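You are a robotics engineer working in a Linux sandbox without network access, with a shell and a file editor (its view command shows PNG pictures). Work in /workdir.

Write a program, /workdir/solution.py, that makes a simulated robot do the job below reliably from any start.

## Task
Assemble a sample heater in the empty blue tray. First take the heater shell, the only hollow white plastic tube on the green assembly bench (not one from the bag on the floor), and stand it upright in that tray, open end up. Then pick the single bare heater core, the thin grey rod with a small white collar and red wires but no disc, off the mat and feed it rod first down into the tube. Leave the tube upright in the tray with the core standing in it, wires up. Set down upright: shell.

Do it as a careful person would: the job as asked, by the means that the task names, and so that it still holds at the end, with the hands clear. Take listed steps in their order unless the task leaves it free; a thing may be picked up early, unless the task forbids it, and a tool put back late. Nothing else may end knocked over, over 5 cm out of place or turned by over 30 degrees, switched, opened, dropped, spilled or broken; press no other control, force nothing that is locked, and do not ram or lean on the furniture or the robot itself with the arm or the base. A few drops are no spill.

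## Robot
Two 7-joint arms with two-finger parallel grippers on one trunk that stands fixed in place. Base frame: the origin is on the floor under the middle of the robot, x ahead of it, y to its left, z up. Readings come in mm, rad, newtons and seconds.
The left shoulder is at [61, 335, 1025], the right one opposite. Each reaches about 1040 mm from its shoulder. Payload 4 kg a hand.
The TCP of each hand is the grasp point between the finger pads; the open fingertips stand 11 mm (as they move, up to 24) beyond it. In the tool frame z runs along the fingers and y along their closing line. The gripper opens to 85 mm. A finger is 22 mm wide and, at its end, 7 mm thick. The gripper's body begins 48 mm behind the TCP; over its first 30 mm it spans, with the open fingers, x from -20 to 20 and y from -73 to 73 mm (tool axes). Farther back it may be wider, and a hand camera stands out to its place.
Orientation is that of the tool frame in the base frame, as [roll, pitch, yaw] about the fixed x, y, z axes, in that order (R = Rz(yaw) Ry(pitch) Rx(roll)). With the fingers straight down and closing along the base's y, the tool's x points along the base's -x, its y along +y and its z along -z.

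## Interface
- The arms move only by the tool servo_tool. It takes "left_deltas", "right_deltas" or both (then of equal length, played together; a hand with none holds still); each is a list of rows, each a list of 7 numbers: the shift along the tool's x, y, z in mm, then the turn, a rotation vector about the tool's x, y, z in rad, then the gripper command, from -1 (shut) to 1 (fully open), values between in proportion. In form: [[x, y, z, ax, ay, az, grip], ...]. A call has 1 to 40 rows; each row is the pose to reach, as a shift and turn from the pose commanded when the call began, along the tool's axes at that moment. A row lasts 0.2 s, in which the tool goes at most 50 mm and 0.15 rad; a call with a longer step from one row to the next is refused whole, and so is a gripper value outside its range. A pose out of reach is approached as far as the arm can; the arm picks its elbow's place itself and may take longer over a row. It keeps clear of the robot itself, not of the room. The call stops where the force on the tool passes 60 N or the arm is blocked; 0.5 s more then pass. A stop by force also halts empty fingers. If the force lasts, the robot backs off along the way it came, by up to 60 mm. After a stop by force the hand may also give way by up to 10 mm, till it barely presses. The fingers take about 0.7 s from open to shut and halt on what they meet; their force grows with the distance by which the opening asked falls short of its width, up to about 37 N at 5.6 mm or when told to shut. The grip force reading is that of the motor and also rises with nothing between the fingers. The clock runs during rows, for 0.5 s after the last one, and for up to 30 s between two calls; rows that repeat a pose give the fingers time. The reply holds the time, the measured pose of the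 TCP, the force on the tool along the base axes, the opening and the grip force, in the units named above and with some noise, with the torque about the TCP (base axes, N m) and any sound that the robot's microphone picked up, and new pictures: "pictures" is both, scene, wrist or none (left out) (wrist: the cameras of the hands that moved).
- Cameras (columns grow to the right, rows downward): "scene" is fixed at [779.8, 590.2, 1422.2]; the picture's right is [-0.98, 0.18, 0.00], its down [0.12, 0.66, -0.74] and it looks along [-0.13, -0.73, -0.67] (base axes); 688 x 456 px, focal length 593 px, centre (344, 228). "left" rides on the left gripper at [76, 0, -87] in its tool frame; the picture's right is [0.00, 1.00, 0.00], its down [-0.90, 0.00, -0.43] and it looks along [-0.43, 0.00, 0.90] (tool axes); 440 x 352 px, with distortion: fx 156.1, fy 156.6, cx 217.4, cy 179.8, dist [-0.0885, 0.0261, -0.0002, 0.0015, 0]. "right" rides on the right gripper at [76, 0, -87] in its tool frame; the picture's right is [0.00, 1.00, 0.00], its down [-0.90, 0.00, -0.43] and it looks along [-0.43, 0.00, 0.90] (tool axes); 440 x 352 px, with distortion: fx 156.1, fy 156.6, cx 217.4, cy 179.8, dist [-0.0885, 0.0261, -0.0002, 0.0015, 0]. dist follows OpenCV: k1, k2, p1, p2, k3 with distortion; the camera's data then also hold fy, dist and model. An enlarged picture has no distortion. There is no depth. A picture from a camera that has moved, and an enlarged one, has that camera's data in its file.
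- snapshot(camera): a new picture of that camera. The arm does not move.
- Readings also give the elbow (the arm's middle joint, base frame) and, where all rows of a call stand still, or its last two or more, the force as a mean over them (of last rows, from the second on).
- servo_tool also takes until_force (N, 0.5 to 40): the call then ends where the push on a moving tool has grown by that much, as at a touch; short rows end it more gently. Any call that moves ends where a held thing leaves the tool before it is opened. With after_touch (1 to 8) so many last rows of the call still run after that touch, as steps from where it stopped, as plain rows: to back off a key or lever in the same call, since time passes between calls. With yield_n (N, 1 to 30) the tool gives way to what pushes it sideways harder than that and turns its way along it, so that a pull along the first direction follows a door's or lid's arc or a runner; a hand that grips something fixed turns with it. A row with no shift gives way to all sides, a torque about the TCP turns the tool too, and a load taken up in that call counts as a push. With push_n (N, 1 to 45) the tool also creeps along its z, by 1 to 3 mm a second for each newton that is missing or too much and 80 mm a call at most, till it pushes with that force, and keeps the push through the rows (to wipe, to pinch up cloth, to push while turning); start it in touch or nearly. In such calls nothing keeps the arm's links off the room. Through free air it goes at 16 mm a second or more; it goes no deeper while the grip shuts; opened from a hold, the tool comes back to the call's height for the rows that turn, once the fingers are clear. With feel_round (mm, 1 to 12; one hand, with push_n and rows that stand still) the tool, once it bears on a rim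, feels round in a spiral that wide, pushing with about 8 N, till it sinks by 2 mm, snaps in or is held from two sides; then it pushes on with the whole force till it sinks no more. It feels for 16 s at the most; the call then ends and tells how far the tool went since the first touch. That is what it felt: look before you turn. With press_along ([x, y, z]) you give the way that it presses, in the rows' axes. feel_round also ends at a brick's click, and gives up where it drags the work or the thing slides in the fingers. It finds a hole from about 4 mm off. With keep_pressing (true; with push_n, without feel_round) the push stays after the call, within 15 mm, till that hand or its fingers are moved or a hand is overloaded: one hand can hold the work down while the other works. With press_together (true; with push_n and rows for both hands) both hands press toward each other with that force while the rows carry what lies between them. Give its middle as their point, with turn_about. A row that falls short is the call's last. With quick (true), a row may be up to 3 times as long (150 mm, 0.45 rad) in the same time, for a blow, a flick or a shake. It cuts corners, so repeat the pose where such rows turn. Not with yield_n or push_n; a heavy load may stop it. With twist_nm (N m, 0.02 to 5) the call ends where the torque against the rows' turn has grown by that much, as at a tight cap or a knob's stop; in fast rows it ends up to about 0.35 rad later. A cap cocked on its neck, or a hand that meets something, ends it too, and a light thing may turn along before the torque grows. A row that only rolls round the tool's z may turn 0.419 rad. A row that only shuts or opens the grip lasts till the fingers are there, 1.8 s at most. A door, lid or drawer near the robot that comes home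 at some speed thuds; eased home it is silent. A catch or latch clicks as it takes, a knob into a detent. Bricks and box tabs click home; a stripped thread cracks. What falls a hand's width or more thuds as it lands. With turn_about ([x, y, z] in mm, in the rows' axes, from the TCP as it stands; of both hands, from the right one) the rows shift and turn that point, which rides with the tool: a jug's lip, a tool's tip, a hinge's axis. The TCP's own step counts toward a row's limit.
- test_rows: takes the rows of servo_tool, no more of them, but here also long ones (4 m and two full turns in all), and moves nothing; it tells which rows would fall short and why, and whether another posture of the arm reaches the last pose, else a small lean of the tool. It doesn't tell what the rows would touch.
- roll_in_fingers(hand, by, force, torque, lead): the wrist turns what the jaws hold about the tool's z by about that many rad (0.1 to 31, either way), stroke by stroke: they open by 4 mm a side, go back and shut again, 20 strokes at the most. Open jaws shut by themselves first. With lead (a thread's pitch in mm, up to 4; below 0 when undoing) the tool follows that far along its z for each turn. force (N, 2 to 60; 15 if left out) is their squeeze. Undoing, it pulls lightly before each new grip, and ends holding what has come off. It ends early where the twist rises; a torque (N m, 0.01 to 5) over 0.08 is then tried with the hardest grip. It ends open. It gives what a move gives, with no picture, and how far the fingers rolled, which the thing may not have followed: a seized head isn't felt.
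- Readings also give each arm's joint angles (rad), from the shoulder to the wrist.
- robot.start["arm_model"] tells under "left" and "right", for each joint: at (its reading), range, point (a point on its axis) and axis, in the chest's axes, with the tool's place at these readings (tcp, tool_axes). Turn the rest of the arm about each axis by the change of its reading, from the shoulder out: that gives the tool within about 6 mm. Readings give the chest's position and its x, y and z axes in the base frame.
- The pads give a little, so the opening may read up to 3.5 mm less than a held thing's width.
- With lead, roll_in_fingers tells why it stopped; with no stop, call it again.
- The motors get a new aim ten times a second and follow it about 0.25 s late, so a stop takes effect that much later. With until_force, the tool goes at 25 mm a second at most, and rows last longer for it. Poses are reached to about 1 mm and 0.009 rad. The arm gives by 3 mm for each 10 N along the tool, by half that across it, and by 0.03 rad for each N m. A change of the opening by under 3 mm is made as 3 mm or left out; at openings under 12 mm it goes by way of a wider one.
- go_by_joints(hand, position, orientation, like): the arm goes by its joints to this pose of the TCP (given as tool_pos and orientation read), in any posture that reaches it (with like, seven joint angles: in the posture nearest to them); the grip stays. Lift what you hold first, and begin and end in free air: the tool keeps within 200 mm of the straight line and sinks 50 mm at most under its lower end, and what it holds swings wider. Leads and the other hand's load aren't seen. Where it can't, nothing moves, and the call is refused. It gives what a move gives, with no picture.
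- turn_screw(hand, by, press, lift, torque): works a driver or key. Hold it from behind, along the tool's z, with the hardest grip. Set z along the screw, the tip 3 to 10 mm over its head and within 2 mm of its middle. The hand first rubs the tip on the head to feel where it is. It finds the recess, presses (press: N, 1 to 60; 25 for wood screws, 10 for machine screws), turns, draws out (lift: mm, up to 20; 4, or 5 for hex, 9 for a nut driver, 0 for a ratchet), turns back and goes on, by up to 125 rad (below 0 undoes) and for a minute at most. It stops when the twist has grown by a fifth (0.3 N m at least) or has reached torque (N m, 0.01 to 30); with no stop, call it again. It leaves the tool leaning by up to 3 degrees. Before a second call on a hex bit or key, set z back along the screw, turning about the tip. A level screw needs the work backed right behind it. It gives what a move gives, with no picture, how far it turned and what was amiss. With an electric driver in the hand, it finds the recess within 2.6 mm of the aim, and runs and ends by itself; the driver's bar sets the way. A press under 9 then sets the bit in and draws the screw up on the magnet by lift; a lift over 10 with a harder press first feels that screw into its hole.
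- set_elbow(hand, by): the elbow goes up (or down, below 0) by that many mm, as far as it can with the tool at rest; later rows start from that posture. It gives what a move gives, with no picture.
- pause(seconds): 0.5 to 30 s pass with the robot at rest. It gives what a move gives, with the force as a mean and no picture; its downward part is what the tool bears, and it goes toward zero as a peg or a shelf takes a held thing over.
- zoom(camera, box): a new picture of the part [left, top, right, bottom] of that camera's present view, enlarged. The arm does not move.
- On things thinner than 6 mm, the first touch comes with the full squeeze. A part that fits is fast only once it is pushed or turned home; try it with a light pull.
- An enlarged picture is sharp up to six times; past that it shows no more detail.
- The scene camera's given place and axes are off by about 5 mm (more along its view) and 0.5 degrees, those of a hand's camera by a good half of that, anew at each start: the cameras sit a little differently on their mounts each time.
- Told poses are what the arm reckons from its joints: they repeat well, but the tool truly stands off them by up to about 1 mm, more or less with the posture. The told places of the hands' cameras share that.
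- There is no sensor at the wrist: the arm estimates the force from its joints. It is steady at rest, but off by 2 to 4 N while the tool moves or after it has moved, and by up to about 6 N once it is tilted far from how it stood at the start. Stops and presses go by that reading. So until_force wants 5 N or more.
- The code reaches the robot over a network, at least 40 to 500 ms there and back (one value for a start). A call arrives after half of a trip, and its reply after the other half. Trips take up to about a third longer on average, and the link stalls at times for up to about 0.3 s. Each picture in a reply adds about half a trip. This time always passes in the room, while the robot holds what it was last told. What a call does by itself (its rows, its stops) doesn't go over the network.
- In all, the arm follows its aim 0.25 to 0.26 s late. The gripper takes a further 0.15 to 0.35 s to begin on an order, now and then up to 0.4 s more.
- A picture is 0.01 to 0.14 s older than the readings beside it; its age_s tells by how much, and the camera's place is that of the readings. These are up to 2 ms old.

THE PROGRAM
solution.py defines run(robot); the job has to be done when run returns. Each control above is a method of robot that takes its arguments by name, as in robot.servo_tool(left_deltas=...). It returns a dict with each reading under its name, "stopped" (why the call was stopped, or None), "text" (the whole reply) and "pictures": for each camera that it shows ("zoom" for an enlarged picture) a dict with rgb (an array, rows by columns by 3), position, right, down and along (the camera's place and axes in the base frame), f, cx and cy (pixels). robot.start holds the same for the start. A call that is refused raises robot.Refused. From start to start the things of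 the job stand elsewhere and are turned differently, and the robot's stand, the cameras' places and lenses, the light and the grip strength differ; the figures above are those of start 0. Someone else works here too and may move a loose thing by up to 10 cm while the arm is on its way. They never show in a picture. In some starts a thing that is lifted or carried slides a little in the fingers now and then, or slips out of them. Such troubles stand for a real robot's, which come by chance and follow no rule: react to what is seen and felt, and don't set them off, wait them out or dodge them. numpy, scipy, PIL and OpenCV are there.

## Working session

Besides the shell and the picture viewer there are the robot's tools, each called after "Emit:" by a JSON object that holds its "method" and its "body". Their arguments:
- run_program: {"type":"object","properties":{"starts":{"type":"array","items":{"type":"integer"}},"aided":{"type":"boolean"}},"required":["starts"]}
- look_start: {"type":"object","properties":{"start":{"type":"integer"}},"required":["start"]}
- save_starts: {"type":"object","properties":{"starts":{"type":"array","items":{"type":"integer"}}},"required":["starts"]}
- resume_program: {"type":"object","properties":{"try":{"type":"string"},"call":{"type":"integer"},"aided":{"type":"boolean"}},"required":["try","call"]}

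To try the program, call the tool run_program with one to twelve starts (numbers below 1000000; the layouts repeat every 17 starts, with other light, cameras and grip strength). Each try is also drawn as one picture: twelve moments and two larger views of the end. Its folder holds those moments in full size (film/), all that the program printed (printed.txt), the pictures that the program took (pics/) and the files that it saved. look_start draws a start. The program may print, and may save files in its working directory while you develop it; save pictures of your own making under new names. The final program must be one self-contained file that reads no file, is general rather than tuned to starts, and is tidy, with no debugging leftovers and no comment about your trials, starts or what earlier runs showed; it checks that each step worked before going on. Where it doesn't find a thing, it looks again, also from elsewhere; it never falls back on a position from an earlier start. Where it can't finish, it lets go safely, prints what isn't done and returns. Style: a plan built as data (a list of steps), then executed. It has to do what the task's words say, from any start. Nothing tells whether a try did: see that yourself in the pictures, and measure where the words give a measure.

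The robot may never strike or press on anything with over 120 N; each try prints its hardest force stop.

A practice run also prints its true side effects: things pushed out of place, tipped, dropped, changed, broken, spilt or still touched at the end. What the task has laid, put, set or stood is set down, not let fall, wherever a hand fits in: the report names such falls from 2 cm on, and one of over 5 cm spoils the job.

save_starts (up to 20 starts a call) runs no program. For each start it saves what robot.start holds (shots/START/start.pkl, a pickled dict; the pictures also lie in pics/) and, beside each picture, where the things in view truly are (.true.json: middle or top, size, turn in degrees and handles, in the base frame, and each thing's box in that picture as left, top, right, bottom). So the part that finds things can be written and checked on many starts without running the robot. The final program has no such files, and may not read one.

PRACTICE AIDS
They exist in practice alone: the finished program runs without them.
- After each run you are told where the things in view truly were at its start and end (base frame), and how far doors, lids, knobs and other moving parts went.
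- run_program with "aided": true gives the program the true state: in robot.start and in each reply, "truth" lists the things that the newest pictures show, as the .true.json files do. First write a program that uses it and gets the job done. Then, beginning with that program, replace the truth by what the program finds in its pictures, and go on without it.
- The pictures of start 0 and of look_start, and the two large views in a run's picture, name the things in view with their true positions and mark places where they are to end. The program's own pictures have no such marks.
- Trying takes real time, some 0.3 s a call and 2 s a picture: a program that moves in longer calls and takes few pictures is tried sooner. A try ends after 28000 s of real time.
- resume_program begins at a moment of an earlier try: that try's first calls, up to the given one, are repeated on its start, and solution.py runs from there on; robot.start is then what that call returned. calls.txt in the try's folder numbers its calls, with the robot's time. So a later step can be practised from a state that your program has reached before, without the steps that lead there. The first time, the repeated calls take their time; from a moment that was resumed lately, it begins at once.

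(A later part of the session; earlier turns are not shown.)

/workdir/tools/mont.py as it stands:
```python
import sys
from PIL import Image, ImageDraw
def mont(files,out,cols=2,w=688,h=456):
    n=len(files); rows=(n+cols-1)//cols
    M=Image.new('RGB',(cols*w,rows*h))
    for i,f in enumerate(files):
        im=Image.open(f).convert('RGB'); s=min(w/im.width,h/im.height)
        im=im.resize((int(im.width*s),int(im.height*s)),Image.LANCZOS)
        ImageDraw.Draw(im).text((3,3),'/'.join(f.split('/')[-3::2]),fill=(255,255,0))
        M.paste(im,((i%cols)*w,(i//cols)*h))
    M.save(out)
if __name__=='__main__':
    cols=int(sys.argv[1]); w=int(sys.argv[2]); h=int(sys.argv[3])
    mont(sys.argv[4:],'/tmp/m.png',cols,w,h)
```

View /tmp/m.png

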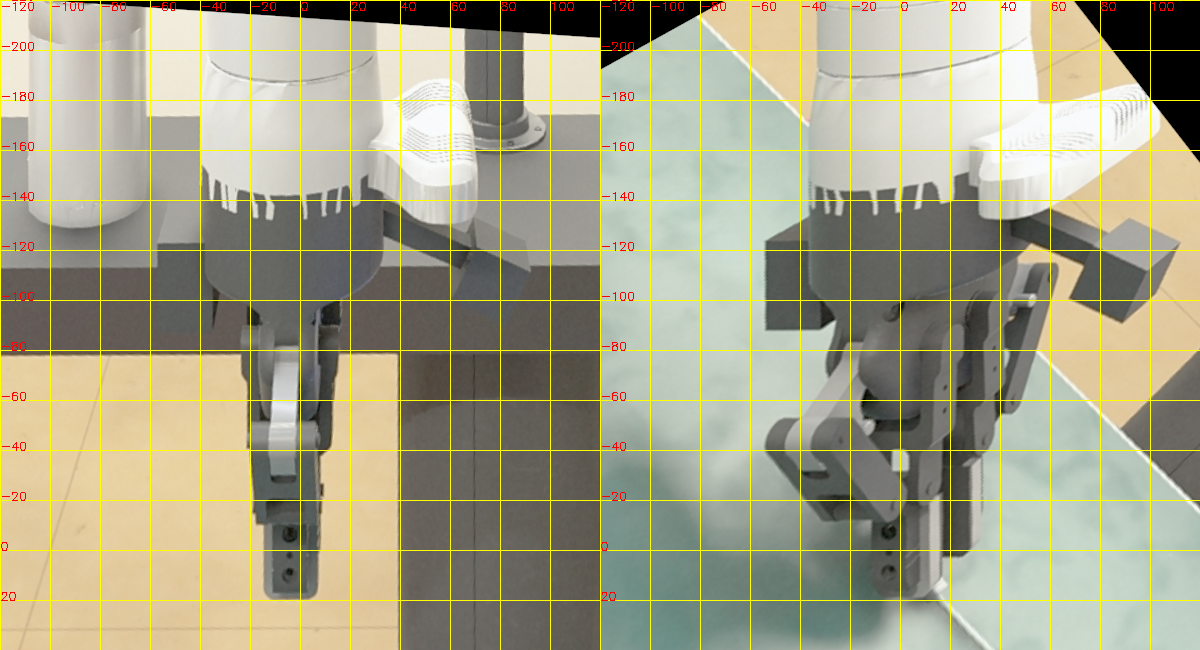

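Emit:
{"method": "run_program", "body": {"starts": [0,1,2,3], "aided": true}}

```text
start 0: the program ran to its end; ended at 84 s after 69 calls; force stops 0; side effects: none; picture: runs/005_start0/film.png
truly, at the start (base frame, mm): plastic shell middle [934.0, -101.0, 775.0], turned 174.0 degrees; spare tray middle [760.0, 130.0, 768.0], turned -90.0 degrees; wired heater core middle [720.0, -138.0, 753.0], turned 0.0 degrees; first shell bore top [934.0, -101.0, 752.0], turned 174.0 degrees
truly, at the end (base frame, mm): plastic shell middle [760.0, 130.0, 778.0], turned -167.0 degrees; spare tray middle [760.0, 130.0, 768.0], turned -90.0 degrees; wired heater core middle [758.0, 126.0, 792.0], turned 63.0 degrees; first shell bore top [760.0, 130.0, 755.0], turned -167.0 degrees; sleeve tub lid middle [1000.0, -1.0, 798.0], turned -90.0 degrees; sleeve tub middle [1000.0, -1.0, 775.0], turned -90.0 degrees
truly, parts that move: bottom right small parts cabinet drawer slides from 0 (shut) to 125 (open) mm: 0 at the start, 0 to 0 on the way, 0 at the end; bottom third small parts cabinet drawer slides from 0 (shut) to 125 (open) mm: 0 at the start, 0 to 0 on the way, 0 at the end; bottom second small parts cabinet drawer slides from 0 (shut) to 125 (open) mm: 0 at the start, 0 to 0 on the way, 0 at the end; middle left small parts cabinet drawer slides from 0 (shut) to 125 (open) mm: 0 at the start, 0 to 0 on the way, 0 at the end; middle right small parts cabinet drawer slides from 0 (shut) to 125 (open) mm: 0 at the start, 0 to 0 on the way, 0 at the end; bottom left small parts cabinet drawer slides from 0 (shut) to 125 (open) mm: 0 at the start, 0 to 0 on the way, 0 at the end; middle third small parts cabinet drawer slides from 0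 (shut) to 125 (open) mm: 0 at the start, 0 to 0 on the way, 0 at the end
85, 1.145, 1.621] stop None
   SEE over {'shell': ([760.0, 130.0, 778.0], -167.0, 0), 'core': ([720.0, -138.0, 753.0], 0.0, 89), 'tray': ([760.0, 130.0, 768.0], -90.0, 0)}
low t 51.0 p [721.0, -161.2, 778.9] F [1.0, 0.5, 0.1] w 23.9 gf 0.1 q [-0.442, 1.534, -1.112, 0.846, 0.192, 1.112, 1.649] stop None
at t 52.1 p [720.0, -160.4, 773.5] F [2.2, 0.8, 0.3] w 23.9 gf 0.0 q [-0.435, 1.538, -1.105, 0.838, 0.197, 1.119, 1.653] stop None
   SEE at {'shell': ([760.0, 130.0, 778.0], -167.0, 0), 'core': ([720.0, -138.0, 753.0], 0.0, 89), 'tray': ([760.0, 130.0, 768.0], -90.0, 0)}
jaw t 54.4 p [719.4, -160.6, 773.8] F [2.3, 1.8, -0.7] w 6.0 gf 34.7 q [-0.435, 1.538, -1.105, 0.838, 0.195, 1.121, 1.649] stop None
lift t 56.4 p [720.1, -160.3, 883.5] F [2.2, 0.5, 0.3] w 6.0 gf 35.1 q [-0.443, 1.372, -1.129, 0.855, 0.141, 1.203, 1.543] stop None
   SEE lifted {'shell': ([760.0, 130.0, 778.0], -167.0, 0), 'core': ([720.0, -138.0, 863.0], 1.0, 91), 'tray': ([760.0, 130.0, 768.0], -90.0, 0)}
carry t 60.5 p [722.4, -109.7, 883.2] F [1.1, -0.3, 0.0] w 6.0 gf 35.2 q [0.04, 1.438, -0.984, 0.049, 0.305, 1.815, 1.723] stop None
   SEE carried {'shell': ([760.0, 130.0, 778.0], -167.0, 0), 'core': ([717.0, -95.0, 857.0], 21.0, 74), 'tray': ([760.0, 130.0, 768.0], -90.0, 0)}
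above t 66.3 p [741.6, 121.6, 872.7] F [-1.3, 0.3, 0.4] w 6.0 gf 35.2 q [0.387, 1.086, -0.63, 0.969, 1.0, 0.728, 2.412] stop None
   SEE above {'shell': ([760.0, 130.0, 778.0], -167.0, 0), 'core': ([760.0, 130.0, 849.0], 115.0, 1), 'tray': ([760.0, 130.0, 768.0], -90.0, 0)}
in t 71.7 p [741.8, 121.4, 829.8] F [-0.3, 0.4, -1.2] w 6.0 gf 34.9 q [0.398, 1.131, -0.583, 0.998, 1.038, 0.649, 2.353] stop None
   SEE in {'shell': ([760.0, 130.0, 778.0], -167.0, 0), 'core': ([761.0, 130.0, 807.0], 115.0, 1), 'tray': ([760.0, 130.0, 768.0], -90.0, 0)}
jaw t 75.9 p [742.5, 121.4, 829.2] F [0.3, -0.9, -1.7] w 20.0 gf 0.2 q [0.398, 1.134, -0.585, 0.991, 1.031, 0.656, 2.354] stop None
   SEE released {'shell': ([760.0, 130.0, 778.0], -167.0, 0), 'core': ([758.0, 126.0, 792.0], 63.0, 7), 'tray': ([760.0, 130.0, 768.0], -90.0, 0)}
jaw t 78.4 p [742.5, 121.4, 829.3] F [0.3, -1.0, -1.7] w 50.0 gf 0.1 q [0.398, 1.134, -0.585, 0.991, 1.031, 0.656, 2.354] stop None
back t 80.8 p [711.4, 107.4, 898.7] F [0.0, 0.4, 1.5] w 50.0 gf 0.1 q [0.37, 0.979, -0.616, 1.112, 0.995, 0.714, 2.344] stop None
   SEE end {'shell': ([760.0, 130.0, 778.0], -167.0, 0), 'core': ([758.0, 126.0, 792.0], 63.0, 7), 'tray': ([760.0, 130.0, 768.0], -90.0, 0)}

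start 1: the program ran to its end; ended at 70 s after 69 calls; force stops 0; side effects: none; picture: runs/005_start1/film.png
truly, at the start (base frame, mm): plastic shell middle [883.0, 35.0, 775.0], turned -52.0 degrees; spare tray middle [715.0, 179.0, 768.0], turned -91.0 degrees; wired heater core middle [720.0, -88.0, 753.0], turned 0.0 degrees; first shell bore top [883.0, 35.0, 752.0], turned -52.0 degrees
truly, at the end (base frame, mm): plastic shell middle [716.0, 180.0, 778.0], turned -36.0 degrees; spare tray middle [715.0, 179.0, 768.0], turned -91.0 degrees; wired heater core middle [720.0, 181.0, 792.0], turned 108.0 degrees; first shell bore top [716.0, 180.0, 755.0], turned -36.0 degrees; sleeve tub lid middle [1000.0, 49.0, 798.0], turned -90.0 degrees; sleeve tub middle [1000.0, 49.0, 775.0], turned -90.0 degrees
truly, parts that move: bottom left small parts cabinet drawer slides from 0 (shut) to 125 (open) mm: 0 at the start, 0 to 0 on the way, 0 at the end; middle left small parts cabinet drawer slides from 0 (shut) to 125 (open) mm: 0 at the start, 0 to 0 on the way, 0 at the end; bottom third small parts cabinet drawer slides from 0 (shut) to 125 (open) mm: 0 at the start, 0 to 0 on the way, 0 at the end; middle third small parts cabinet drawer slides from 0 (shut) to 125 (open) mm: 0 at the start, 0 to 0 on the way, 0 at the end; bottom second small parts cabinet drawer slides from 0 (shut) to 125 (open) mm: 0 at the start, 0 to 0 on the way, 0 at the end; middle second small parts cabinet drawer slides from 0 (shut) to 125 (open) mm: 0 at the start, 0 to 0 on the way, 0 at the end; bottom right small parts cabinet drawer slides from 0 (shut) to 125 (open) mm: 0 at the start, 0 to 0 on the way, 0 at the end; middle right small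 parts cabinet drawer slides from 0 (shut) to 125 (open) mm: 0 at the start, 0 to 0 on the way, 0 at the end
.101, 0.887, 0.168, 1.051, 1.583] stop None
   SEE over {'shell': ([715.0, 180.0, 778.0], -36.0, 0), 'core': ([720.0, -88.0, 753.0], 0.0, 89), 'tray': ([715.0, 179.0, 768.0], -91.0, 0)}
low t 43.3 p [719.8, -110.1, 778.6] F [0.8, 0.2, 1.3] w 23.5 gf 0.0 q [-0.372, 1.52, -1.094, 0.876, 0.173, 1.035, 1.611] stop None
at t 44.4 p [719.9, -110.7, 773.3] F [0.1, 0.7, 1.5] w 23.5 gf 0.1 q [-0.372, 1.529, -1.093, 0.871, 0.175, 1.035, 1.616] stop None
   SEE at {'shell': ([715.0, 180.0, 778.0], -36.0, 0), 'core': ([720.0, -88.0, 753.0], 0.0, 89), 'tray': ([715.0, 179.0, 768.0], -91.0, 0)}
jaw t 46.5 p [720.6, -111.6, 773.4] F [0.5, 0.1, 1.3] w 6.1 gf 41.2 q [-0.372, 1.534, -1.096, 0.862, 0.171, 1.042, 1.62] stop None
lift t 48.4 p [719.7, -110.1, 883.1] F [1.7, 2.4, 1.2] w 6.1 gf 40.9 q [-0.372, 1.361, -1.112, 0.869, 0.124, 1.138, 1.501] stop None
   SEE lifted {'shell': ([715.0, 180.0, 778.0], -36.0, 0), 'core': ([720.0, -87.0, 863.0], 2.0, 89), 'tray': ([715.0, 179.0, 768.0], -91.0, 0)}
carry t 51.9 p [714.7, -59.1, 882.7] F [-0.1, 0.1, -0.3] w 5.5 gf 41.2 q [0.098, 1.426, -0.969, 0.089, 0.288, 1.758, 1.676] stop None
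   SEE carried {'shell': ([715.0, 180.0, 778.0], -36.0, 0), 'core': ([709.0, -43.0, 857.0], 23.0, 73), 'tray': ([715.0, 179.0, 768.0], -91.0, 0)}
above t 56.8 p [696.3, 170.5, 872.6] F [3.2, -0.1, 0.2] w 5.5 gf 41.0 q [0.431, 1.093, -0.719, 1.004, 1.1, 0.759, 2.361] stop None
   SEE above {'shell': ([715.0, 180.0, 778.0], -36.0, 0), 'core': ([714.0, 180.0, 849.0], 119.0, 2), 'tray': ([715.0, 179.0, 768.0], -91.0, 0)}
in t 60.1 p [697.4, 169.8, 863.6] F [2.8, 1.7, 0.0] w 5.5 gf 41.2 q [0.426, 1.107, -0.726, 1.007, 1.124, 0.75, 2.346] stop None
   SEE in {'shell': ([715.0, 180.0, 778.0], -36.0, 0), 'core': ([715.0, 180.0, 840.0], 119.0, 2), 'tray': ([715.0, 179.0, 768.0], -91.0, 0)}
jaw t 63.6 p [697.2, 169.9, 864.1] F [2.8, 1.7, 0.3] w 20.0 gf 0.1 q [0.428, 1.107, -0.726, 1.007, 1.122, 0.752, 2.347] stop None
   SEE released {'shell': ([716.0, 180.0, 778.0], -36.0, 0), 'core': ([720.0, 181.0, 792.0], 108.0, 10), 'tray': ([715.0, 179.0, 768.0], -91.0, 0)}
jaw t 65.8 p [697.2, 169.9, 864.1] F [3.0, 1.7, 0.5] w 49.9 gf 0.1 q [0.428, 1.107, -0.726, 1.007, 1.122, 0.752, 2.347] stop None
back t 67.8 p [667.6, 153.0, 933.2] F [2.9, 0.6, 0.3] w 49.9 gf 0.0 q [0.394, 0.956, -0.757, 1.114, 1.072, 0.81, 2.33] stop None
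   SEE end {'shell': ([716.0, 180.0, 778.0], -36.0, 0), 'core': ([720.0, 181.0, 792.0], 108.0, 10), 'tray': ([715.0, 179.0, 768.0], -91.0, 0)}

start 2: the program ran to its end; ended at 80 s after 69 calls; force stops 0; side effects: none; picture: runs/005_start2/film.png
truly, at the start (base frame, mm): plastic shell middle [788.0, -67.0, 775.0], turned -92.0 degrees; spare tray middle [683.0, 96.0, 768.0], turned 88.0 degrees; wired heater core middle [670.0, -138.0, 753.0], turned 0.0 degrees; first shell bore top [788.0, -67.0, 752.0], turned -92.0 degrees
truly, at the end (base frame, mm): plastic shell middle [682.0, 96.0, 778.0], turned -77.0 degrees; spare tray middle [683.0, 96.0, 768.0], turned 88.0 degrees; wired heater core middle [678.0, 95.0, 792.0], turned 103.0 degrees; first shell bore top [682.0, 96.0, 755.0], turned -77.0 degrees; sleeve tub lid middle [950.0, -1.0, 798.0], turned -90.0 degrees; sleeve tub middle [950.0, -1.0, 775.0], turned -90.0 degrees
truly, parts that move: bottom third small parts cabinet drawer slides from 0 (shut) to 125 (open) mm: 0 at the start, 0 to 0 on the way, 0 at the end; middle third small parts cabinet drawer slides from 0 (shut) to 125 (open) mm: 0 at the start, 0 to 0 on the way, 0 at the end; bottom right small parts cabinet drawer slides from 0 (shut) to 125 (open) mm: 0 at the start, 0 to 0 on the way, 0 at the end; bottom second small parts cabinet drawer slides from 0 (shut) to 125 (open) mm: 0 at the start, 0 to 0 on the way, 0 at the end; middle right small parts cabinet drawer slides from 0 (shut) to 125 (open) mm: 0 at the start, 0 to 0 on the way, 0 at the end
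-0.552, 1.426, -1.073, 1.143, 0.133, 0.967, 1.641] stop None
   SEE over {'shell': ([682.0, 96.0, 778.0], -77.0, 0), 'core': ([670.0, -138.0, 753.0], 0.0, 89), 'tray': ([683.0, 96.0, 768.0], 88.0, 0)}
low t 48.6 p [670.3, -159.3, 777.7] F [0.6, -2.4, -2.0] w 23.5 gf 0.1 q [-0.536, 1.471, -1.061, 1.115, 0.141, 0.963, 1.663] stop None
at t 49.7 p [670.4, -161.2, 774.1] F [1.1, -1.2, -1.6] w 23.9 gf 0.2 q [-0.539, 1.47, -1.054, 1.124, 0.147, 0.951, 1.667] stop None
   SEE at {'shell': ([682.0, 96.0, 778.0], -77.0, 0), 'core': ([670.0, -138.0, 753.0], 0.0, 89), 'tray': ([683.0, 96.0, 768.0], 88.0, 0)}
jaw t 52.2 p [670.4, -161.2, 774.1] F [1.2, -1.2, -1.6] w 6.1 gf 35.0 q [-0.538, 1.47, -1.054, 1.124, 0.147, 0.949, 1.667] stop None
lift t 54.3 p [669.8, -161.4, 883.3] F [1.0, -0.8, -2.5] w 6.1 gf 35.0 q [-0.553, 1.299, -1.101, 1.138, 0.086, 1.044, 1.557] stop None
   SEE lifted {'shell': ([682.0, 96.0, 778.0], -77.0, 0), 'core': ([669.0, -138.0, 862.0], 1.0, 90), 'tray': ([683.0, 96.0, 768.0], 88.0, 0)}
carry t 61.6 p [664.9, 88.0, 882.9] F [1.9, -0.7, -0.9] w 5.7 gf 35.2 q [0.298, 0.92, -0.689, 1.361, 1.21, 0.648, 2.105] stop None
   SEE carried {'shell': ([682.0, 96.0, 778.0], -77.0, 0), 'core': ([683.0, 97.0, 860.0], 115.0, 1), 'tray': ([683.0, 96.0, 768.0], 88.0, 0)}
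above t 63.4 p [663.7, 87.2, 872.4] F [2.6, -0.4, -2.3] w 5.7 gf 34.3 q [0.305, 0.929, -0.67, 1.375, 1.229, 0.627, 2.077] stop None
   SEE above {'shell': ([682.0, 96.0, 778.0], -77.0, 0), 'core': ([683.0, 96.0, 850.0], 115.0, 1), 'tray': ([683.0, 96.0, 768.0], 88.0, 0)}
in t 68.1 p [664.0, 87.2, 829.0] F [1.9, -0.6, -0.9] w 5.7 gf 35.9 q [0.33, 0.983, -0.613, 1.401, 1.335, 0.559, 1.96] stop None
   SEE in {'shell': ([682.0, 96.0, 778.0], -77.0, 0), 'core': ([683.0, 96.0, 806.0], 115.0, 1), 'tray': ([683.0, 96.0, 768.0], 88.0, 0)}
jaw t 72.2 p [664.1, 87.1, 829.3] F [1.7, -1.2, -1.7] w 19.9 gf 0.1 q [0.325, 0.984, -0.618, 1.403, 1.332, 0.555, 1.972] stop None
   SEE released {'shell': ([682.0, 96.0, 778.0], -77.0, 0), 'core': ([678.0, 95.0, 792.0], 103.0, 6), 'tray': ([683.0, 96.0, 768.0], 88.0, 0)}
jaw t 74.7 p [664.1, 87.1, 829.4] F [1.7, -1.2, -1.7] w 50.0 gf 0.1 q [0.325, 0.984, -0.618, 1.403, 1.332, 0.555, 1.972] stop None
back t 77.0 p [633.2, 72.1, 898.5] F [1.8, -0.9, -1.5] w 50.0 gf 0.2 q [0.279, 0.834, -0.691, 1.489, 1.227, 0.627, 2.028] stop None
   SEE end {'shell': ([682.0, 96.0, 778.0], -77.0, 0), 'core': ([678.0, 95.0, 792.0], 103.0, 6), 'tray': ([683.0, 96.0, 768.0], 88.0, 0)}

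start 3: the program ran to its end; ended at 47 s after 69 calls; force stops 0; side effects: none; picture: runs/005_start3/film.png
truly, at the start (base frame, mm): plastic shell middle [925.0, -128.0, 775.0], turned 159.0 degrees; spare tray middle [716.0, 95.0, 768.0], turned -12.0 degrees; wired heater core middle [720.0, -138.0, 753.0], turned 0.0 degrees; first shell bore top [925.0, -128.0, 752.0], turned 159.0 degrees
truly, at the end (base frame, mm): plastic shell middle [716.0, 95.0, 778.0], turned 179.0 degrees; spare tray middle [716.0, 95.0, 768.0], turned -12.0 degrees; wired heater core middle [712.0, 93.0, 792.0], turned 107.0 degrees; first shell bore top [716.0, 95.0, 755.0], turned 179.0 degrees; sleeve tub lid middle [1000.0, -1.0, 798.0], turned -90.0 degrees; sleeve tub middle [1000.0, -1.0, 775.0], turned -90.0 degrees
truly, parts that move: middle second small parts cabinet drawer slides from 0 (shut) to 125 (open) mm: 0 at the start, 0 to 0 on the way, 0 at the end; bottom right small parts cabinet drawer slides from 0 (shut) to 125 (open) mm: 0 at the start, 0 to 0 on the way, 0 at the end; middle right small parts cabinet drawer slides from 0 (shut) to 125 (open) mm: 0 at the start, 0 to 0 on the way, 0 at the end; bottom third small parts cabinet drawer slides from 0 (shut) to 125 (open) mm: 0 at the start, 0 to 0 on the way, 0 at the end; middle third small parts cabinet drawer slides from 0 (shut) to 125 (open) mm: 0 at the start, 0 to 0 on the way, 0 at the end; bottom second small parts cabinet drawer slides from 0 (shut) to 125 (open) mm: 0 at the start, 0 to 0 on the way, 0 at the end; bottom left small parts cabinet drawer slides from 0 (shut) to 125 (open) mm: 0 at the start, 0 to 0 on the way, 0 at the end
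53, -1.279, 0.85, 0.372, 1.157, 1.531] stop None
   SEE over {'shell': ([716.0, 95.0, 778.0], 179.0, 0), 'core': ([720.0, -138.0, 753.0], 0.0, 89), 'tray': ([716.0, 95.0, 768.0], -12.0, 0)}
low t 29.9 p [720.2, -160.5, 778.2] F [-2.0, -2.4, 0.6] w 23.5 gf 0.0 q [-0.454, 1.59, -1.267, 0.833, 0.377, 1.147, 1.56] stop None
at t 30.7 p [719.7, -161.1, 773.6] F [-2.1, -2.6, 1.1] w 23.5 gf 0.1 q [-0.461, 1.593, -1.265, 0.85, 0.382, 1.126, 1.571] stop None
   SEE at {'shell': ([716.0, 95.0, 778.0], 179.0, 0), 'core': ([720.0, -138.0, 753.0], 0.0, 89), 'tray': ([716.0, 95.0, 768.0], -12.0, 0)}
jaw t 32.0 p [719.5, -160.9, 773.9] F [-2.0, -2.6, 1.4] w 5.6 gf 37.2 q [-0.461, 1.593, -1.265, 0.85, 0.382, 1.127, 1.571] stop None
lift t 33.6 p [720.2, -160.1, 883.3] F [-1.7, -2.2, 0.8] w 5.6 gf 37.7 q [-0.461, 1.426, -1.285, 0.852, 0.314, 1.218, 1.456] stop None
   SEE lifted {'shell': ([716.0, 95.0, 778.0], 179.0, 0), 'core': ([720.0, -137.0, 861.0], 0.0, 87), 'tray': ([716.0, 95.0, 768.0], -12.0, 0)}
carry t 35.6 p [714.2, -110.2, 883.9] F [-1.9, -1.6, 1.1] w 5.6 gf 37.3 q [0.047, 1.428, -1.127, 0.072, 0.483, 1.827, 1.742] stop None
   SEE carried {'shell': ([716.0, 95.0, 778.0], 179.0, 0), 'core': ([709.0, -96.0, 855.0], 23.0, 69), 'tray': ([716.0, 95.0, 768.0], -12.0, 0)}
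above t 39.7 p [697.3, 86.8, 872.3] F [-0.4, 0.3, -0.7] w 5.6 gf 37.4 q [0.246, 1.033, -0.827, 1.251, 1.316, 0.75, 2.131] stop None
   SEE above {'shell': ([716.0, 95.0, 778.0], 179.0, 0), 'core': ([718.0, 96.0, 849.0], 115.0, 4), 'tray': ([716.0, 95.0, 768.0], -12.0, 0)}
in t 41.9 p [698.0, 86.8, 828.2] F [-1.5, -0.4, 0.0] w 5.6 gf 37.2 q [0.267, 1.08, -0.763, 1.276, 1.384, 0.679, 2.046] stop None
   SEE in {'shell': ([716.0, 95.0, 778.0], 179.0, 0), 'core': ([719.0, 96.0, 805.0], 115.0, 4), 'tray': ([716.0, 95.0, 768.0], -12.0, 0)}
jaw t 43.7 p [698.2, 86.9, 828.5] F [-1.4, -0.4, 0.1] w 19.9 gf 0.1 q [0.265, 1.08, -0.764, 1.274, 1.384, 0.679, 2.046] stop None
   SEE released {'shell': ([716.0, 95.0, 778.0], 179.0, 0), 'core': ([712.0, 93.0, 792.0], 107.0, 10), 'tray': ([716.0, 95.0, 768.0], -12.0, 0)}
jaw t 45.2 p [698.2, 86.8, 828.5] F [-1.4, -0.3, 0.0] w 50.1 gf 0.0 q [0.265, 1.08, -0.764, 1.274, 1.384, 0.679, 2.046] stop None
back t 46.9 p [667.2, 72.1, 897.3] F [-1.8, -0.6, -0.8] w 50.1 gf 0.1 q [0.211, 0.942, -0.845, 1.374, 1.312, 0.75, 2.068] stop None
   SEE end {'shell': ([716.0, 95.0, 778.0], 179.0, 0), 'core': ([712.0, 93.0, 792.0], 107.0, 10), 'tray': ([716.0, 95.0, 768.0], -12.0, 0)}
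```

```bash
cd /workdir; grep -h "stop [a-z]" runs/005_start*/printed.txt | cut -c1-300; grep -v SEE runs/005_start1/printed.txt | cut -c1-150 | head -14;  grep SEE runs/005_start1/printed.txt | cut -c1-70 | head -11; python3 tools/mont.py 4 400 310 runs/005_start1/pics/*zoom.png runs/005_start3/pics/0[6-9]*zoom.png
```

```text
touch t 34.3 p [754.2, 125.8, 797.6] F [-0.3, -0.1, 2.5] w 21.1 gf 18.0 q [0.517, 1.098, -0.12, 1.304, -0.34, -0.182, 0.424] stop stopped in row 10 (right hand): the force on the tool changed by as much as was asked; the commanded pose now lies on the row's line, as far along as the tool got
touch t 28.4 p [709.1, 174.5, 797.1] F [4.7, 2.0, 2.7] w 20.3 gf 20.7 q [0.527, 1.1, -0.246, 1.34, -0.506, -0.236, 0.682] stop stopped in row 11 (right hand): the force on the tool changed by as much as was asked; the commanded pose now lies on the row's line, as far along as the tool got
touch t 30.9 p [676.5, 91.8, 796.9] F [1.6, -1.4, -1.1] w 20.4 gf 16.6 q [0.393, 1.014, -0.34, 1.639, -0.396, -0.433, 0.604] stop stopped in row 10 (right hand): the force on the tool changed by as much as was asked; the commanded pose now lies on the row's line, as far along as the tool got
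touch t 20.3 p [709.6, 90.9, 796.6] F [-1.7, -0.2, 1.6] w 20.4 gf 18.2 q [0.525, 1.014, -0.08, 1.546, -0.105, -0.333, 0.162] stop stopped in row 10 (right hand): the force on the tool changed by as much as was asked; the commanded pose now lies on the row's line, as far along as the tool got
pre t 6.2 p [825.9, 9.8, 856.6] F [3.5, 1.8, 2.0] w 50.5 gf 0.1 q [0.387, 1.005, -0.054, 1.271, -0.6, -0.045, 0.641] stop None
pre2 t 8.1 p [839.7, 15.3, 823.6] F [4.4, 1.1, 0.9] w 50.5 gf 0.1 q [0.37, 1.089, -0.093, 1.208, -0.574, -0.082, 0.646] stop None
at t 11.1 p [875.7, 32.6, 793.7] F [4.1, 0.5, 1.6] w 50.5 gf 0.1 q [0.421, 1.218, 0.019, 0.984, -0.616, 0.038, 0.604] stop None
jaw t 14.1 p [875.3, 32.6, 793.8] F [3.9, 0.6, 1.3] w 20.3 gf 16.3 q [0.419, 1.218, 0.016, 0.986, -0.614, 0.035, 0.604] stop None
lift t 17.2 p [875.7, 31.7, 847.0] F [2.9, 1.1, -0.6] w 20.3 gf 20.8 q [0.468, 1.134, 0.134, 0.991, -0.628, 0.138, 0.538] stop None
carry t 21.4 p [708.7, 174.8, 851.1] F [2.4, 2.9, 1.5] w 20.3 gf 20.7 q [0.593, 0.991, -0.12, 1.344, -0.527, -0.113, 0.607] stop None
carry2 t 24.0 p [708.9, 173.0, 848.0] F [2.6, 2.2, 1.0] w 20.3 gf 20.5 q [0.585, 0.995, -0.133, 1.349, -0.52, -0.124, 0.609] stop None
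lower t 25.3 p [709.2, 174.3, 809.3] F [3.8, 1.6, 0.9] w 20.3 gf 20.7 q [0.539, 1.073, -0.222, 1.34, -0.532, -0.204, 0.689] stop None
touch t 28.4 p [709.1, 174.5, 797.1] F [4.7, 2.0, 2.7] w 20.3 gf 20.7 q [0.527, 1.1, -0.246, 1.34, -0.506, -0.236, 0.682] stop stopped in row 11 (righ
jaw t 30.6 p [709.0, 174.4, 796.9] F [4.5, 1.7, 1.8] w 49.6 gf 0.0 q [0.527, 1.1, -0.246, 1.34, -0.506, -0.236, 0.682] stop None
back t 32.5 p [671.0, 145.1, 834.6] F [4.0, 2.4, 0.3] w 49.6 gf 0.0 q [0.497, 0.962, -0.276, 1.543, -0.497, -0.295, 0.654] stop None
up t 35.8 p [671.2, 145.5, 864.9] F [3.0, 2.5, 0.8] w 49.6 gf 0.1 q [0.518, 0.901, -0.236, 1.538, -0.529, -0.223, 0.66] stop None
over t 38.5 p [720.0, -109.9, 853.7] F [1.4, 1.7, 2.6] w 23.5 gf 0.1 q [-0.382, 1.412, -1.126, 0.892, 0.154, 1.093, 1.532] stop None
hover t 40.5 p [720.3, -111.5, 802.6] F [1.3, 1.4, 1.9] w 23.5 gf 0.0 q [-0.377, 1.484, -1.101, 0.887, 0.168, 1.051, 1.583] stop None
   SEE start {'shell': ([883.0, 35.0, 775.0], -52.0, 0), 'core': ([720
   SEE pre {'shell': ([883.0, 35.0, 775.0], -52.0, 0), 'core': ([720.0
   SEE pre {'shell': ([883.0, 35.0, 775.0], -52.0, 0), 'core': ([720.0
   SEE at {'shell': ([883.0, 35.0, 775.0], -52.0, 0), 'core': None, 't
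   SEE held {'shell': ([883.0, 36.0, 775.0], -50.0, 0), 'core': None, 
   SEE lifted {'shell': ([883.0, 35.0, 829.0], -50.0, 0), 'core': None
   SEE carried {'shell': ([716.0, 179.0, 831.0], -36.0, 0), 'core': ([
   SEE touch {'shell': ([715.0, 180.0, 779.0], -36.0, 0), 'core': ([72
   SEE released {'shell': ([715.0, 180.0, 778.0], -36.0, 0), 'core': (
   SEE back {'shell': ([715.0, 180.0, 778.0], -36.0, 0), 'core': ([720
   SEE over {'shell': ([715.0, 180.0, 778.0], -36.0, 0), 'core': ([720
```

View /tmp/m.png

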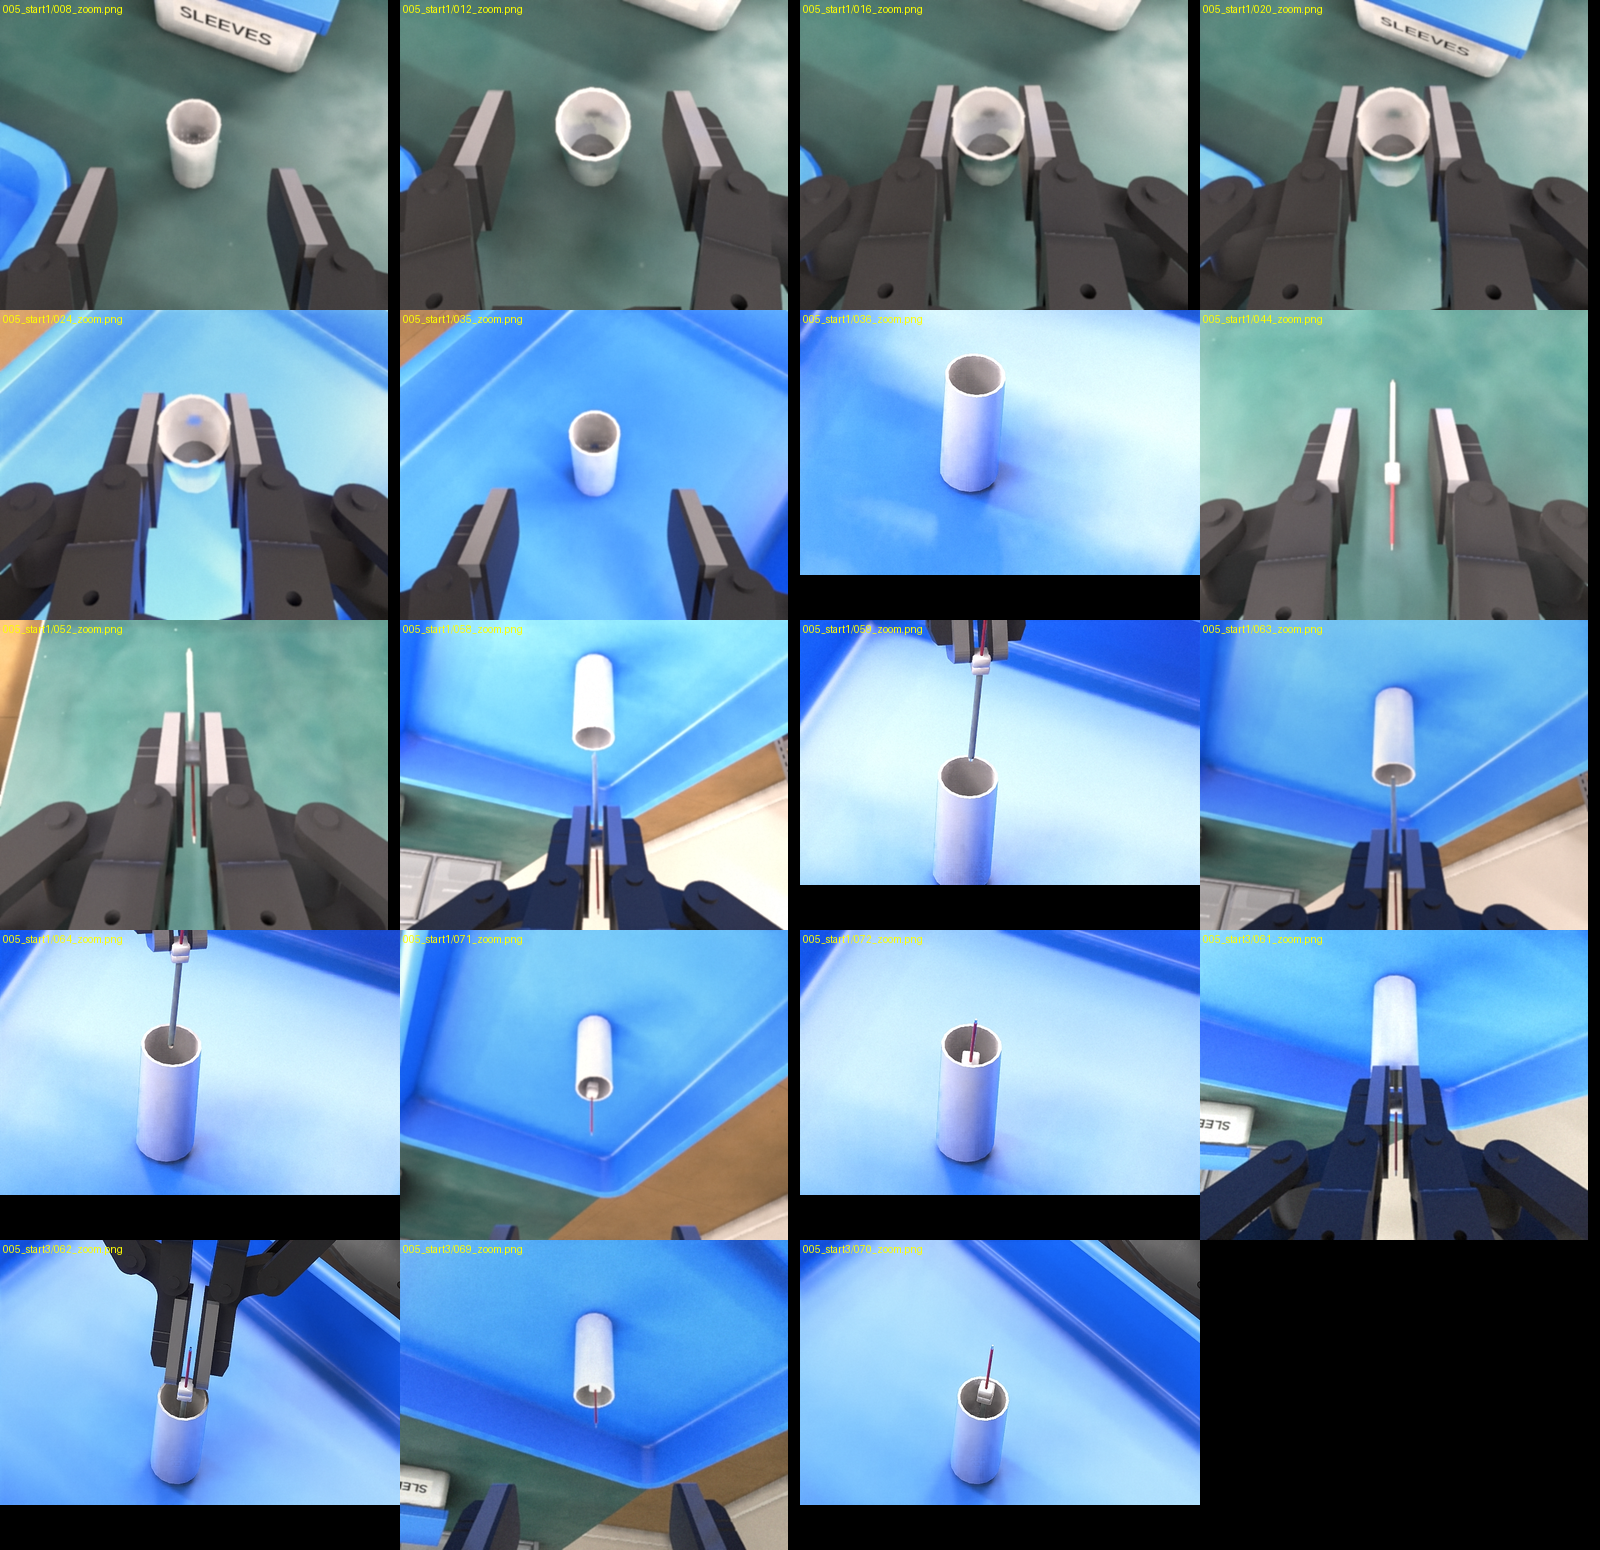

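```bash
cd /workdir; cat > tools/base2.py <<'EOF'
import numpy as np, json
from scipy.spatial.transform import Rotation as Rot
UP=np.array([0,0,1.]); SH=np.array([58,-335,1025.])
def unit(v):
    v=np.asarray(v,float); return v/np.linalg.norm(v)
def ori(az,lean):
    h=np.array([np.cos(az),np.sin(az),0.])
    z=h*np.sin(lean)-UP*np.cos(lean); x=h*np.cos(lean)+UP*np.sin(lean)
    return np.column_stack([x,np.cross(z,x),z])
def project(pic,P):
    d=np.asarray(P,float)-pic['position']
    x=d@pic['right']/(d@pic['along']); y=d@pic['down']/(d@pic['along'])
    if 'dist' in pic:
        k1,k2,p1,p2,k3=pic['dist']; r=x*x+y*y; k=1+k1*r+k2*r*r+k3*r**3
        x,y=x*k+2*p1*x*y+p2*(r+2*x*x), y*k+p1*(r+2*y*y)+2*p2*x*y
    return np.stack([pic['cx']+pic['f']*x,pic['cy']+pic.get('fy',pic['f'])*y],-1)
LOG=[]
def log(*a):
    with open('log.txt','a') as f: print(*a,file=f)
class H:
    def __init__(s,robot):
        s.r=robot; s.last=robot.start; s.grip=1; s.az=np.pi; s.lean=0; s.scene=robot.start['pictures']['scene']
        s.cam=robot.start['pictures']['right']; s.cam_p=s.R.T@(s.cam['position']-s.p); s.cam_ax={k:s.R.T@s.cam[k] for k in ('right','down','along')}
        s.T={}; s.shots=[]
    @property
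    def p(s): return np.array(s.last['right_tool_pos'])
    @property
    def R(s): return Rot.from_euler('xyz',s.last['right_orientation']).as_matrix()
    def show(s,tag=''):
        l=s.last; k='right'
        odd=[x for x in l['text'].split('\n') if not x.startswith(('left_','right_','clock','chest','right joints'))]
        log(tag,'t',l['clock'],'p',l[k+'_tool_pos'],'F',l[k+'_force'],'w',l[k+'_gripper_width'],'gf',l[k+'_gripper_force'],'q',l[k+'_joint angles'],'stop',l['stopped'],odd)
    def move(s,p,az=None,lean=None,width=None,step=30,tag='',tries=3,**kw):
        if width is not None: s.grip=width/42.5-1
        az=s.az if az is None else az; lean=s.lean if lean is None else lean; p=np.asarray(p,float)
        for k in range(tries):
            p0,R0=s.p,s.R
            a0=np.arctan2(R0[1,1],R0[0,1])+np.pi/2; a0+=2*np.pi*np.round((s.az-a0)/2/np.pi); l0=np.arctan2(R0[2,0],-R0[2,2])
            w0=p0-310*R0[:,2]; w1=p-310*ori(az,lean)[:,2]
            n=int(max(1,np.ceil((np.linalg.norm(p-p0)+100*np.hypot(az-a0,lean-l0))/step),np.ceil(np.hypot(az-a0,lean-l0)/.12)))
            rows=[]
            for i in range(1,n+1):
                u=i/n; R=ori(a0+(az-a0)*u,l0+(lean-l0)*u); q=p0+(p-p0)*u
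                w=q-310*R[:,2]-SH; lim=max(700,np.linalg.norm(w0-SH),np.linalg.norm(w1-SH))
                if np.linalg.norm(w)>lim: q[:2]-=w[:2]*(1-np.sqrt(lim**2-w[2]**2)/np.linalg.norm(w[:2]))
                rows.append([float(v) for v in (*(R0.T@(q-p0)),*Rot.from_matrix(R0.T@R).as_rotvec(),s.grip)])
            s.last=s.r.servo_tool(right_deltas=rows[:40],**kw); s.az,s.lean=az,lean; s.show(tag)
            if s.last['stopped'] or np.linalg.norm(s.p-p)<3: break
        return s.last
    def jaw(s,width,tag='jaw',**kw):
        s.grip=width/42.5-1
        s.last=s.r.servo_tool(right_deltas=[[0,0,0,0,0,0,s.grip]],**kw); s.show(tag); return s.last
    def zoom(s,cam,P,k,tag):
        pic=s.scene if cam=='scene' else dict(s.cam,position=s.p+s.R@s.cam_p,**{a:s.R@b for a,b in s.cam_ax.items()})
        u,v=project(pic,P); h,w=pic['rgb'].shape[:2]; a,b=w/k/2,h/k/2
        u=min(max(u,a),w-a); v=min(max(v,b),h-b)
        r=s.r.zoom(camera=cam,box=[float(u-a),float(v-b),float(u+a),float(v+b)]); s.note(r,tag,cam); return s.T
    def see(s,tag):
        r=s.r.snapshot(camera='scene'); s.note(r,tag,'scene'); return s.T
    def note(s,r,tag,cam):
        now={}
        for k,n in (('shell','plastic shell'),('core','wired heater core'),('tray','spare tray')):
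            for t in r['truth']:
                if t['name']==n: now[k]=s.T[k]=t
        log('   SEE',tag,cam,{k:(v['centre'],v['yaw'],v['tilt']) for k,v in now.items()})
        pic=list(r['pictures'].values())[0]
        s.shots.append(dict(tag=tag,cam=cam,truth=now,p=s.p.tolist(),R=s.R.tolist(),w=s.last['right_gripper_width'],cx=pic['cx'],cy=pic['cy'],f=pic['f']))
        json.dump(s.shots,open('shots.json','w'))
EOF
cat tools/base2.py > solution.py; cat >> solution.py <<'EOF'
def C(h,k): return np.array(h.T[k]['centre'])
def head(p): return np.arctan2(*(p-SH)[1::-1])
def run(robot):
    try: job(robot)
    except StopIteration as e: print('EVENT end',e)
def held(h,tag,lo):
    if h.last['stopped'] or h.last['right_gripper_width']<lo:
        print('EVENT',tag,h.last['stopped'],h.last['right_gripper_width'],h.p); h.r.pause(seconds=2); h.see('lost'); 
        h.zoom('right',h.p,1.5,'lost'); print({k:(v['centre'],v['yaw'],v['tilt']) for k,v in h.T.items()}); raise StopIteration(tag)
def job(robot):
    h=H(robot); h.see('start'); s=C(h,'shell')
    h.zoom('scene',s,6,'shell0'); h.zoom('scene',C(h,'core'),6,'core0')
    lean=np.radians(52)
    for i in range(4):
        az=head(s); R=ori(az,lean); g=s+[0,0,12]-10*R[:,2]
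        h.move(g-60*R[:,2]+[0,0,20],az,lean,50,tag='pre')
        h.zoom('right',s,2,'pre'); s2=C(h,'shell')
        if np.linalg.norm(s2-s)<3: break
        print('EVENT shell moved',s,s2,h.T['shell']['yaw']); s=s2
    h.move(g,tag='at',step=20); h.zoom('right',s,3,'at')
    if np.linalg.norm(C(h,'shell')-s)>3: print('EVENT shell moved late',s,C(h,'shell'))
    h.jaw(18)
    h.move(g+[0,0,55],tag='lift',step=20); held(h,'lift',19); h.zoom('right',s+[0,0,55],3,'lifted')
    rel=h.R.T@(C(h,'shell')-h.p)
    t=C(h,'tray'); az=head(t); R=ori(az,lean)
    g=np.array([t[0],t[1],790.])-10*R[:,2]
    h.move(g+[0,0,52],az,tag='carry'); held(h,'carry',19); h.zoom('right',np.array([t[0],t[1],830]),3,'carried'); h.see('carried')
    rel2=h.R.T@(C(h,'shell')-h.p); print('shell in hand',rel.round(1),rel2.round(1),h.T['shell']['tilt'])
    if np.linalg.norm(C(h,'tray')-t)>3: print('EVENT tray moved',t,C(h,'tray'))
    t=C(h,'tray'); g=np.array([t[0],t[1],790.])-10*R[:,2]
    h.move(g+[0,0,52],tag='carry2'); held(h,'carry2',19)
    h.move(g+[0,0,12],tag='lower',step=20); held(h,'lower',19)
    h.move(g+[0,0,-10],tag='touch',step=2,until_force=6,tries=1); h.zoom('right',t,3,'touch')
    h.jaw(50)
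    h.move(h.p-60*R[:,2]+[0,0,20],tag='back',step=20); h.zoom('right',C(h,'shell'),3,'stood'); h.zoom('scene',C(h,'shell'),6,'stood')
    a=np.radians(55); R=ori(np.pi/2,a); corner=R@np.array([-11,0,24.3])
    c=C(h,'core'); s=C(h,'shell')
    for i in range(4):
        g=np.array([c[0],c[1]-8,750.5])-corner
        h.move(g+[0,0,75],np.pi/2,a,26,tag='over')
        h.zoom('right',c,2,'over'); h.see('over'); c2=C(h,'core')
        if np.linalg.norm(c2-c)<3: break
        print('EVENT core moved',c,c2,h.T['core']['yaw']); c=c2
    h.move(g+[0,0,20],tag='hover'); h.zoom('right',c,3,'hover')
    if np.linalg.norm(C(h,'core')-c)>3: print('EVENT core moved late',c,C(h,'core'))
    h.move(g+[0,0,4],tag='low',step=20); h.move(g,tag='at'); h.jaw(0)
    h.move(g+[0,0,110],tag='lift',step=25); held(h,'core lift',3); h.zoom('right',h.p+corner,3,'core lifted')
    rel=h.R.T@(C(h,'core')-h.p)
    az=head(s)-.15+np.pi; R=ori(az,a-np.pi/2)
    grip=np.array([-11,0,24.3])+3.2*np.array([np.sin(a),0,-np.cos(a)])
    top=s+[0,0,25]
    h.move(top+[0,0,45+25]-R@grip,az,a-np.pi/2,tag='carry'); held(h,'core carry',3); h.see('carried')
    if np.linalg.norm(C(h,'shell')-s)>3: print('EVENT shell moved in tray',s,C(h,'shell'))
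    s=C(h,'shell'); top=s+[0,0,25]
    h.move(top+[0,0,45+10]-R@grip,tag='above'); held(h,'above',3); h.zoom('right',top+[0,0,20],2.5,'above'); h.zoom('scene',top+[0,0,20],6,'above')
    print('core in hand',rel.round(1),(h.R.T@(C(h,'core')-h.p)).round(1),h.T['core']['tilt'])
    h.move(top+[0,0,12]-R@grip,tag='in',step=8); held(h,'in',3)
    h.jaw(20); h.jaw(50)
    h.move(h.p-60*R[:,2]+[0,0,20],tag='back',step=15); h.zoom('right',top,3,'end'); h.zoom('scene',top,6,'end')
EOF
```

```text
(no output)
```

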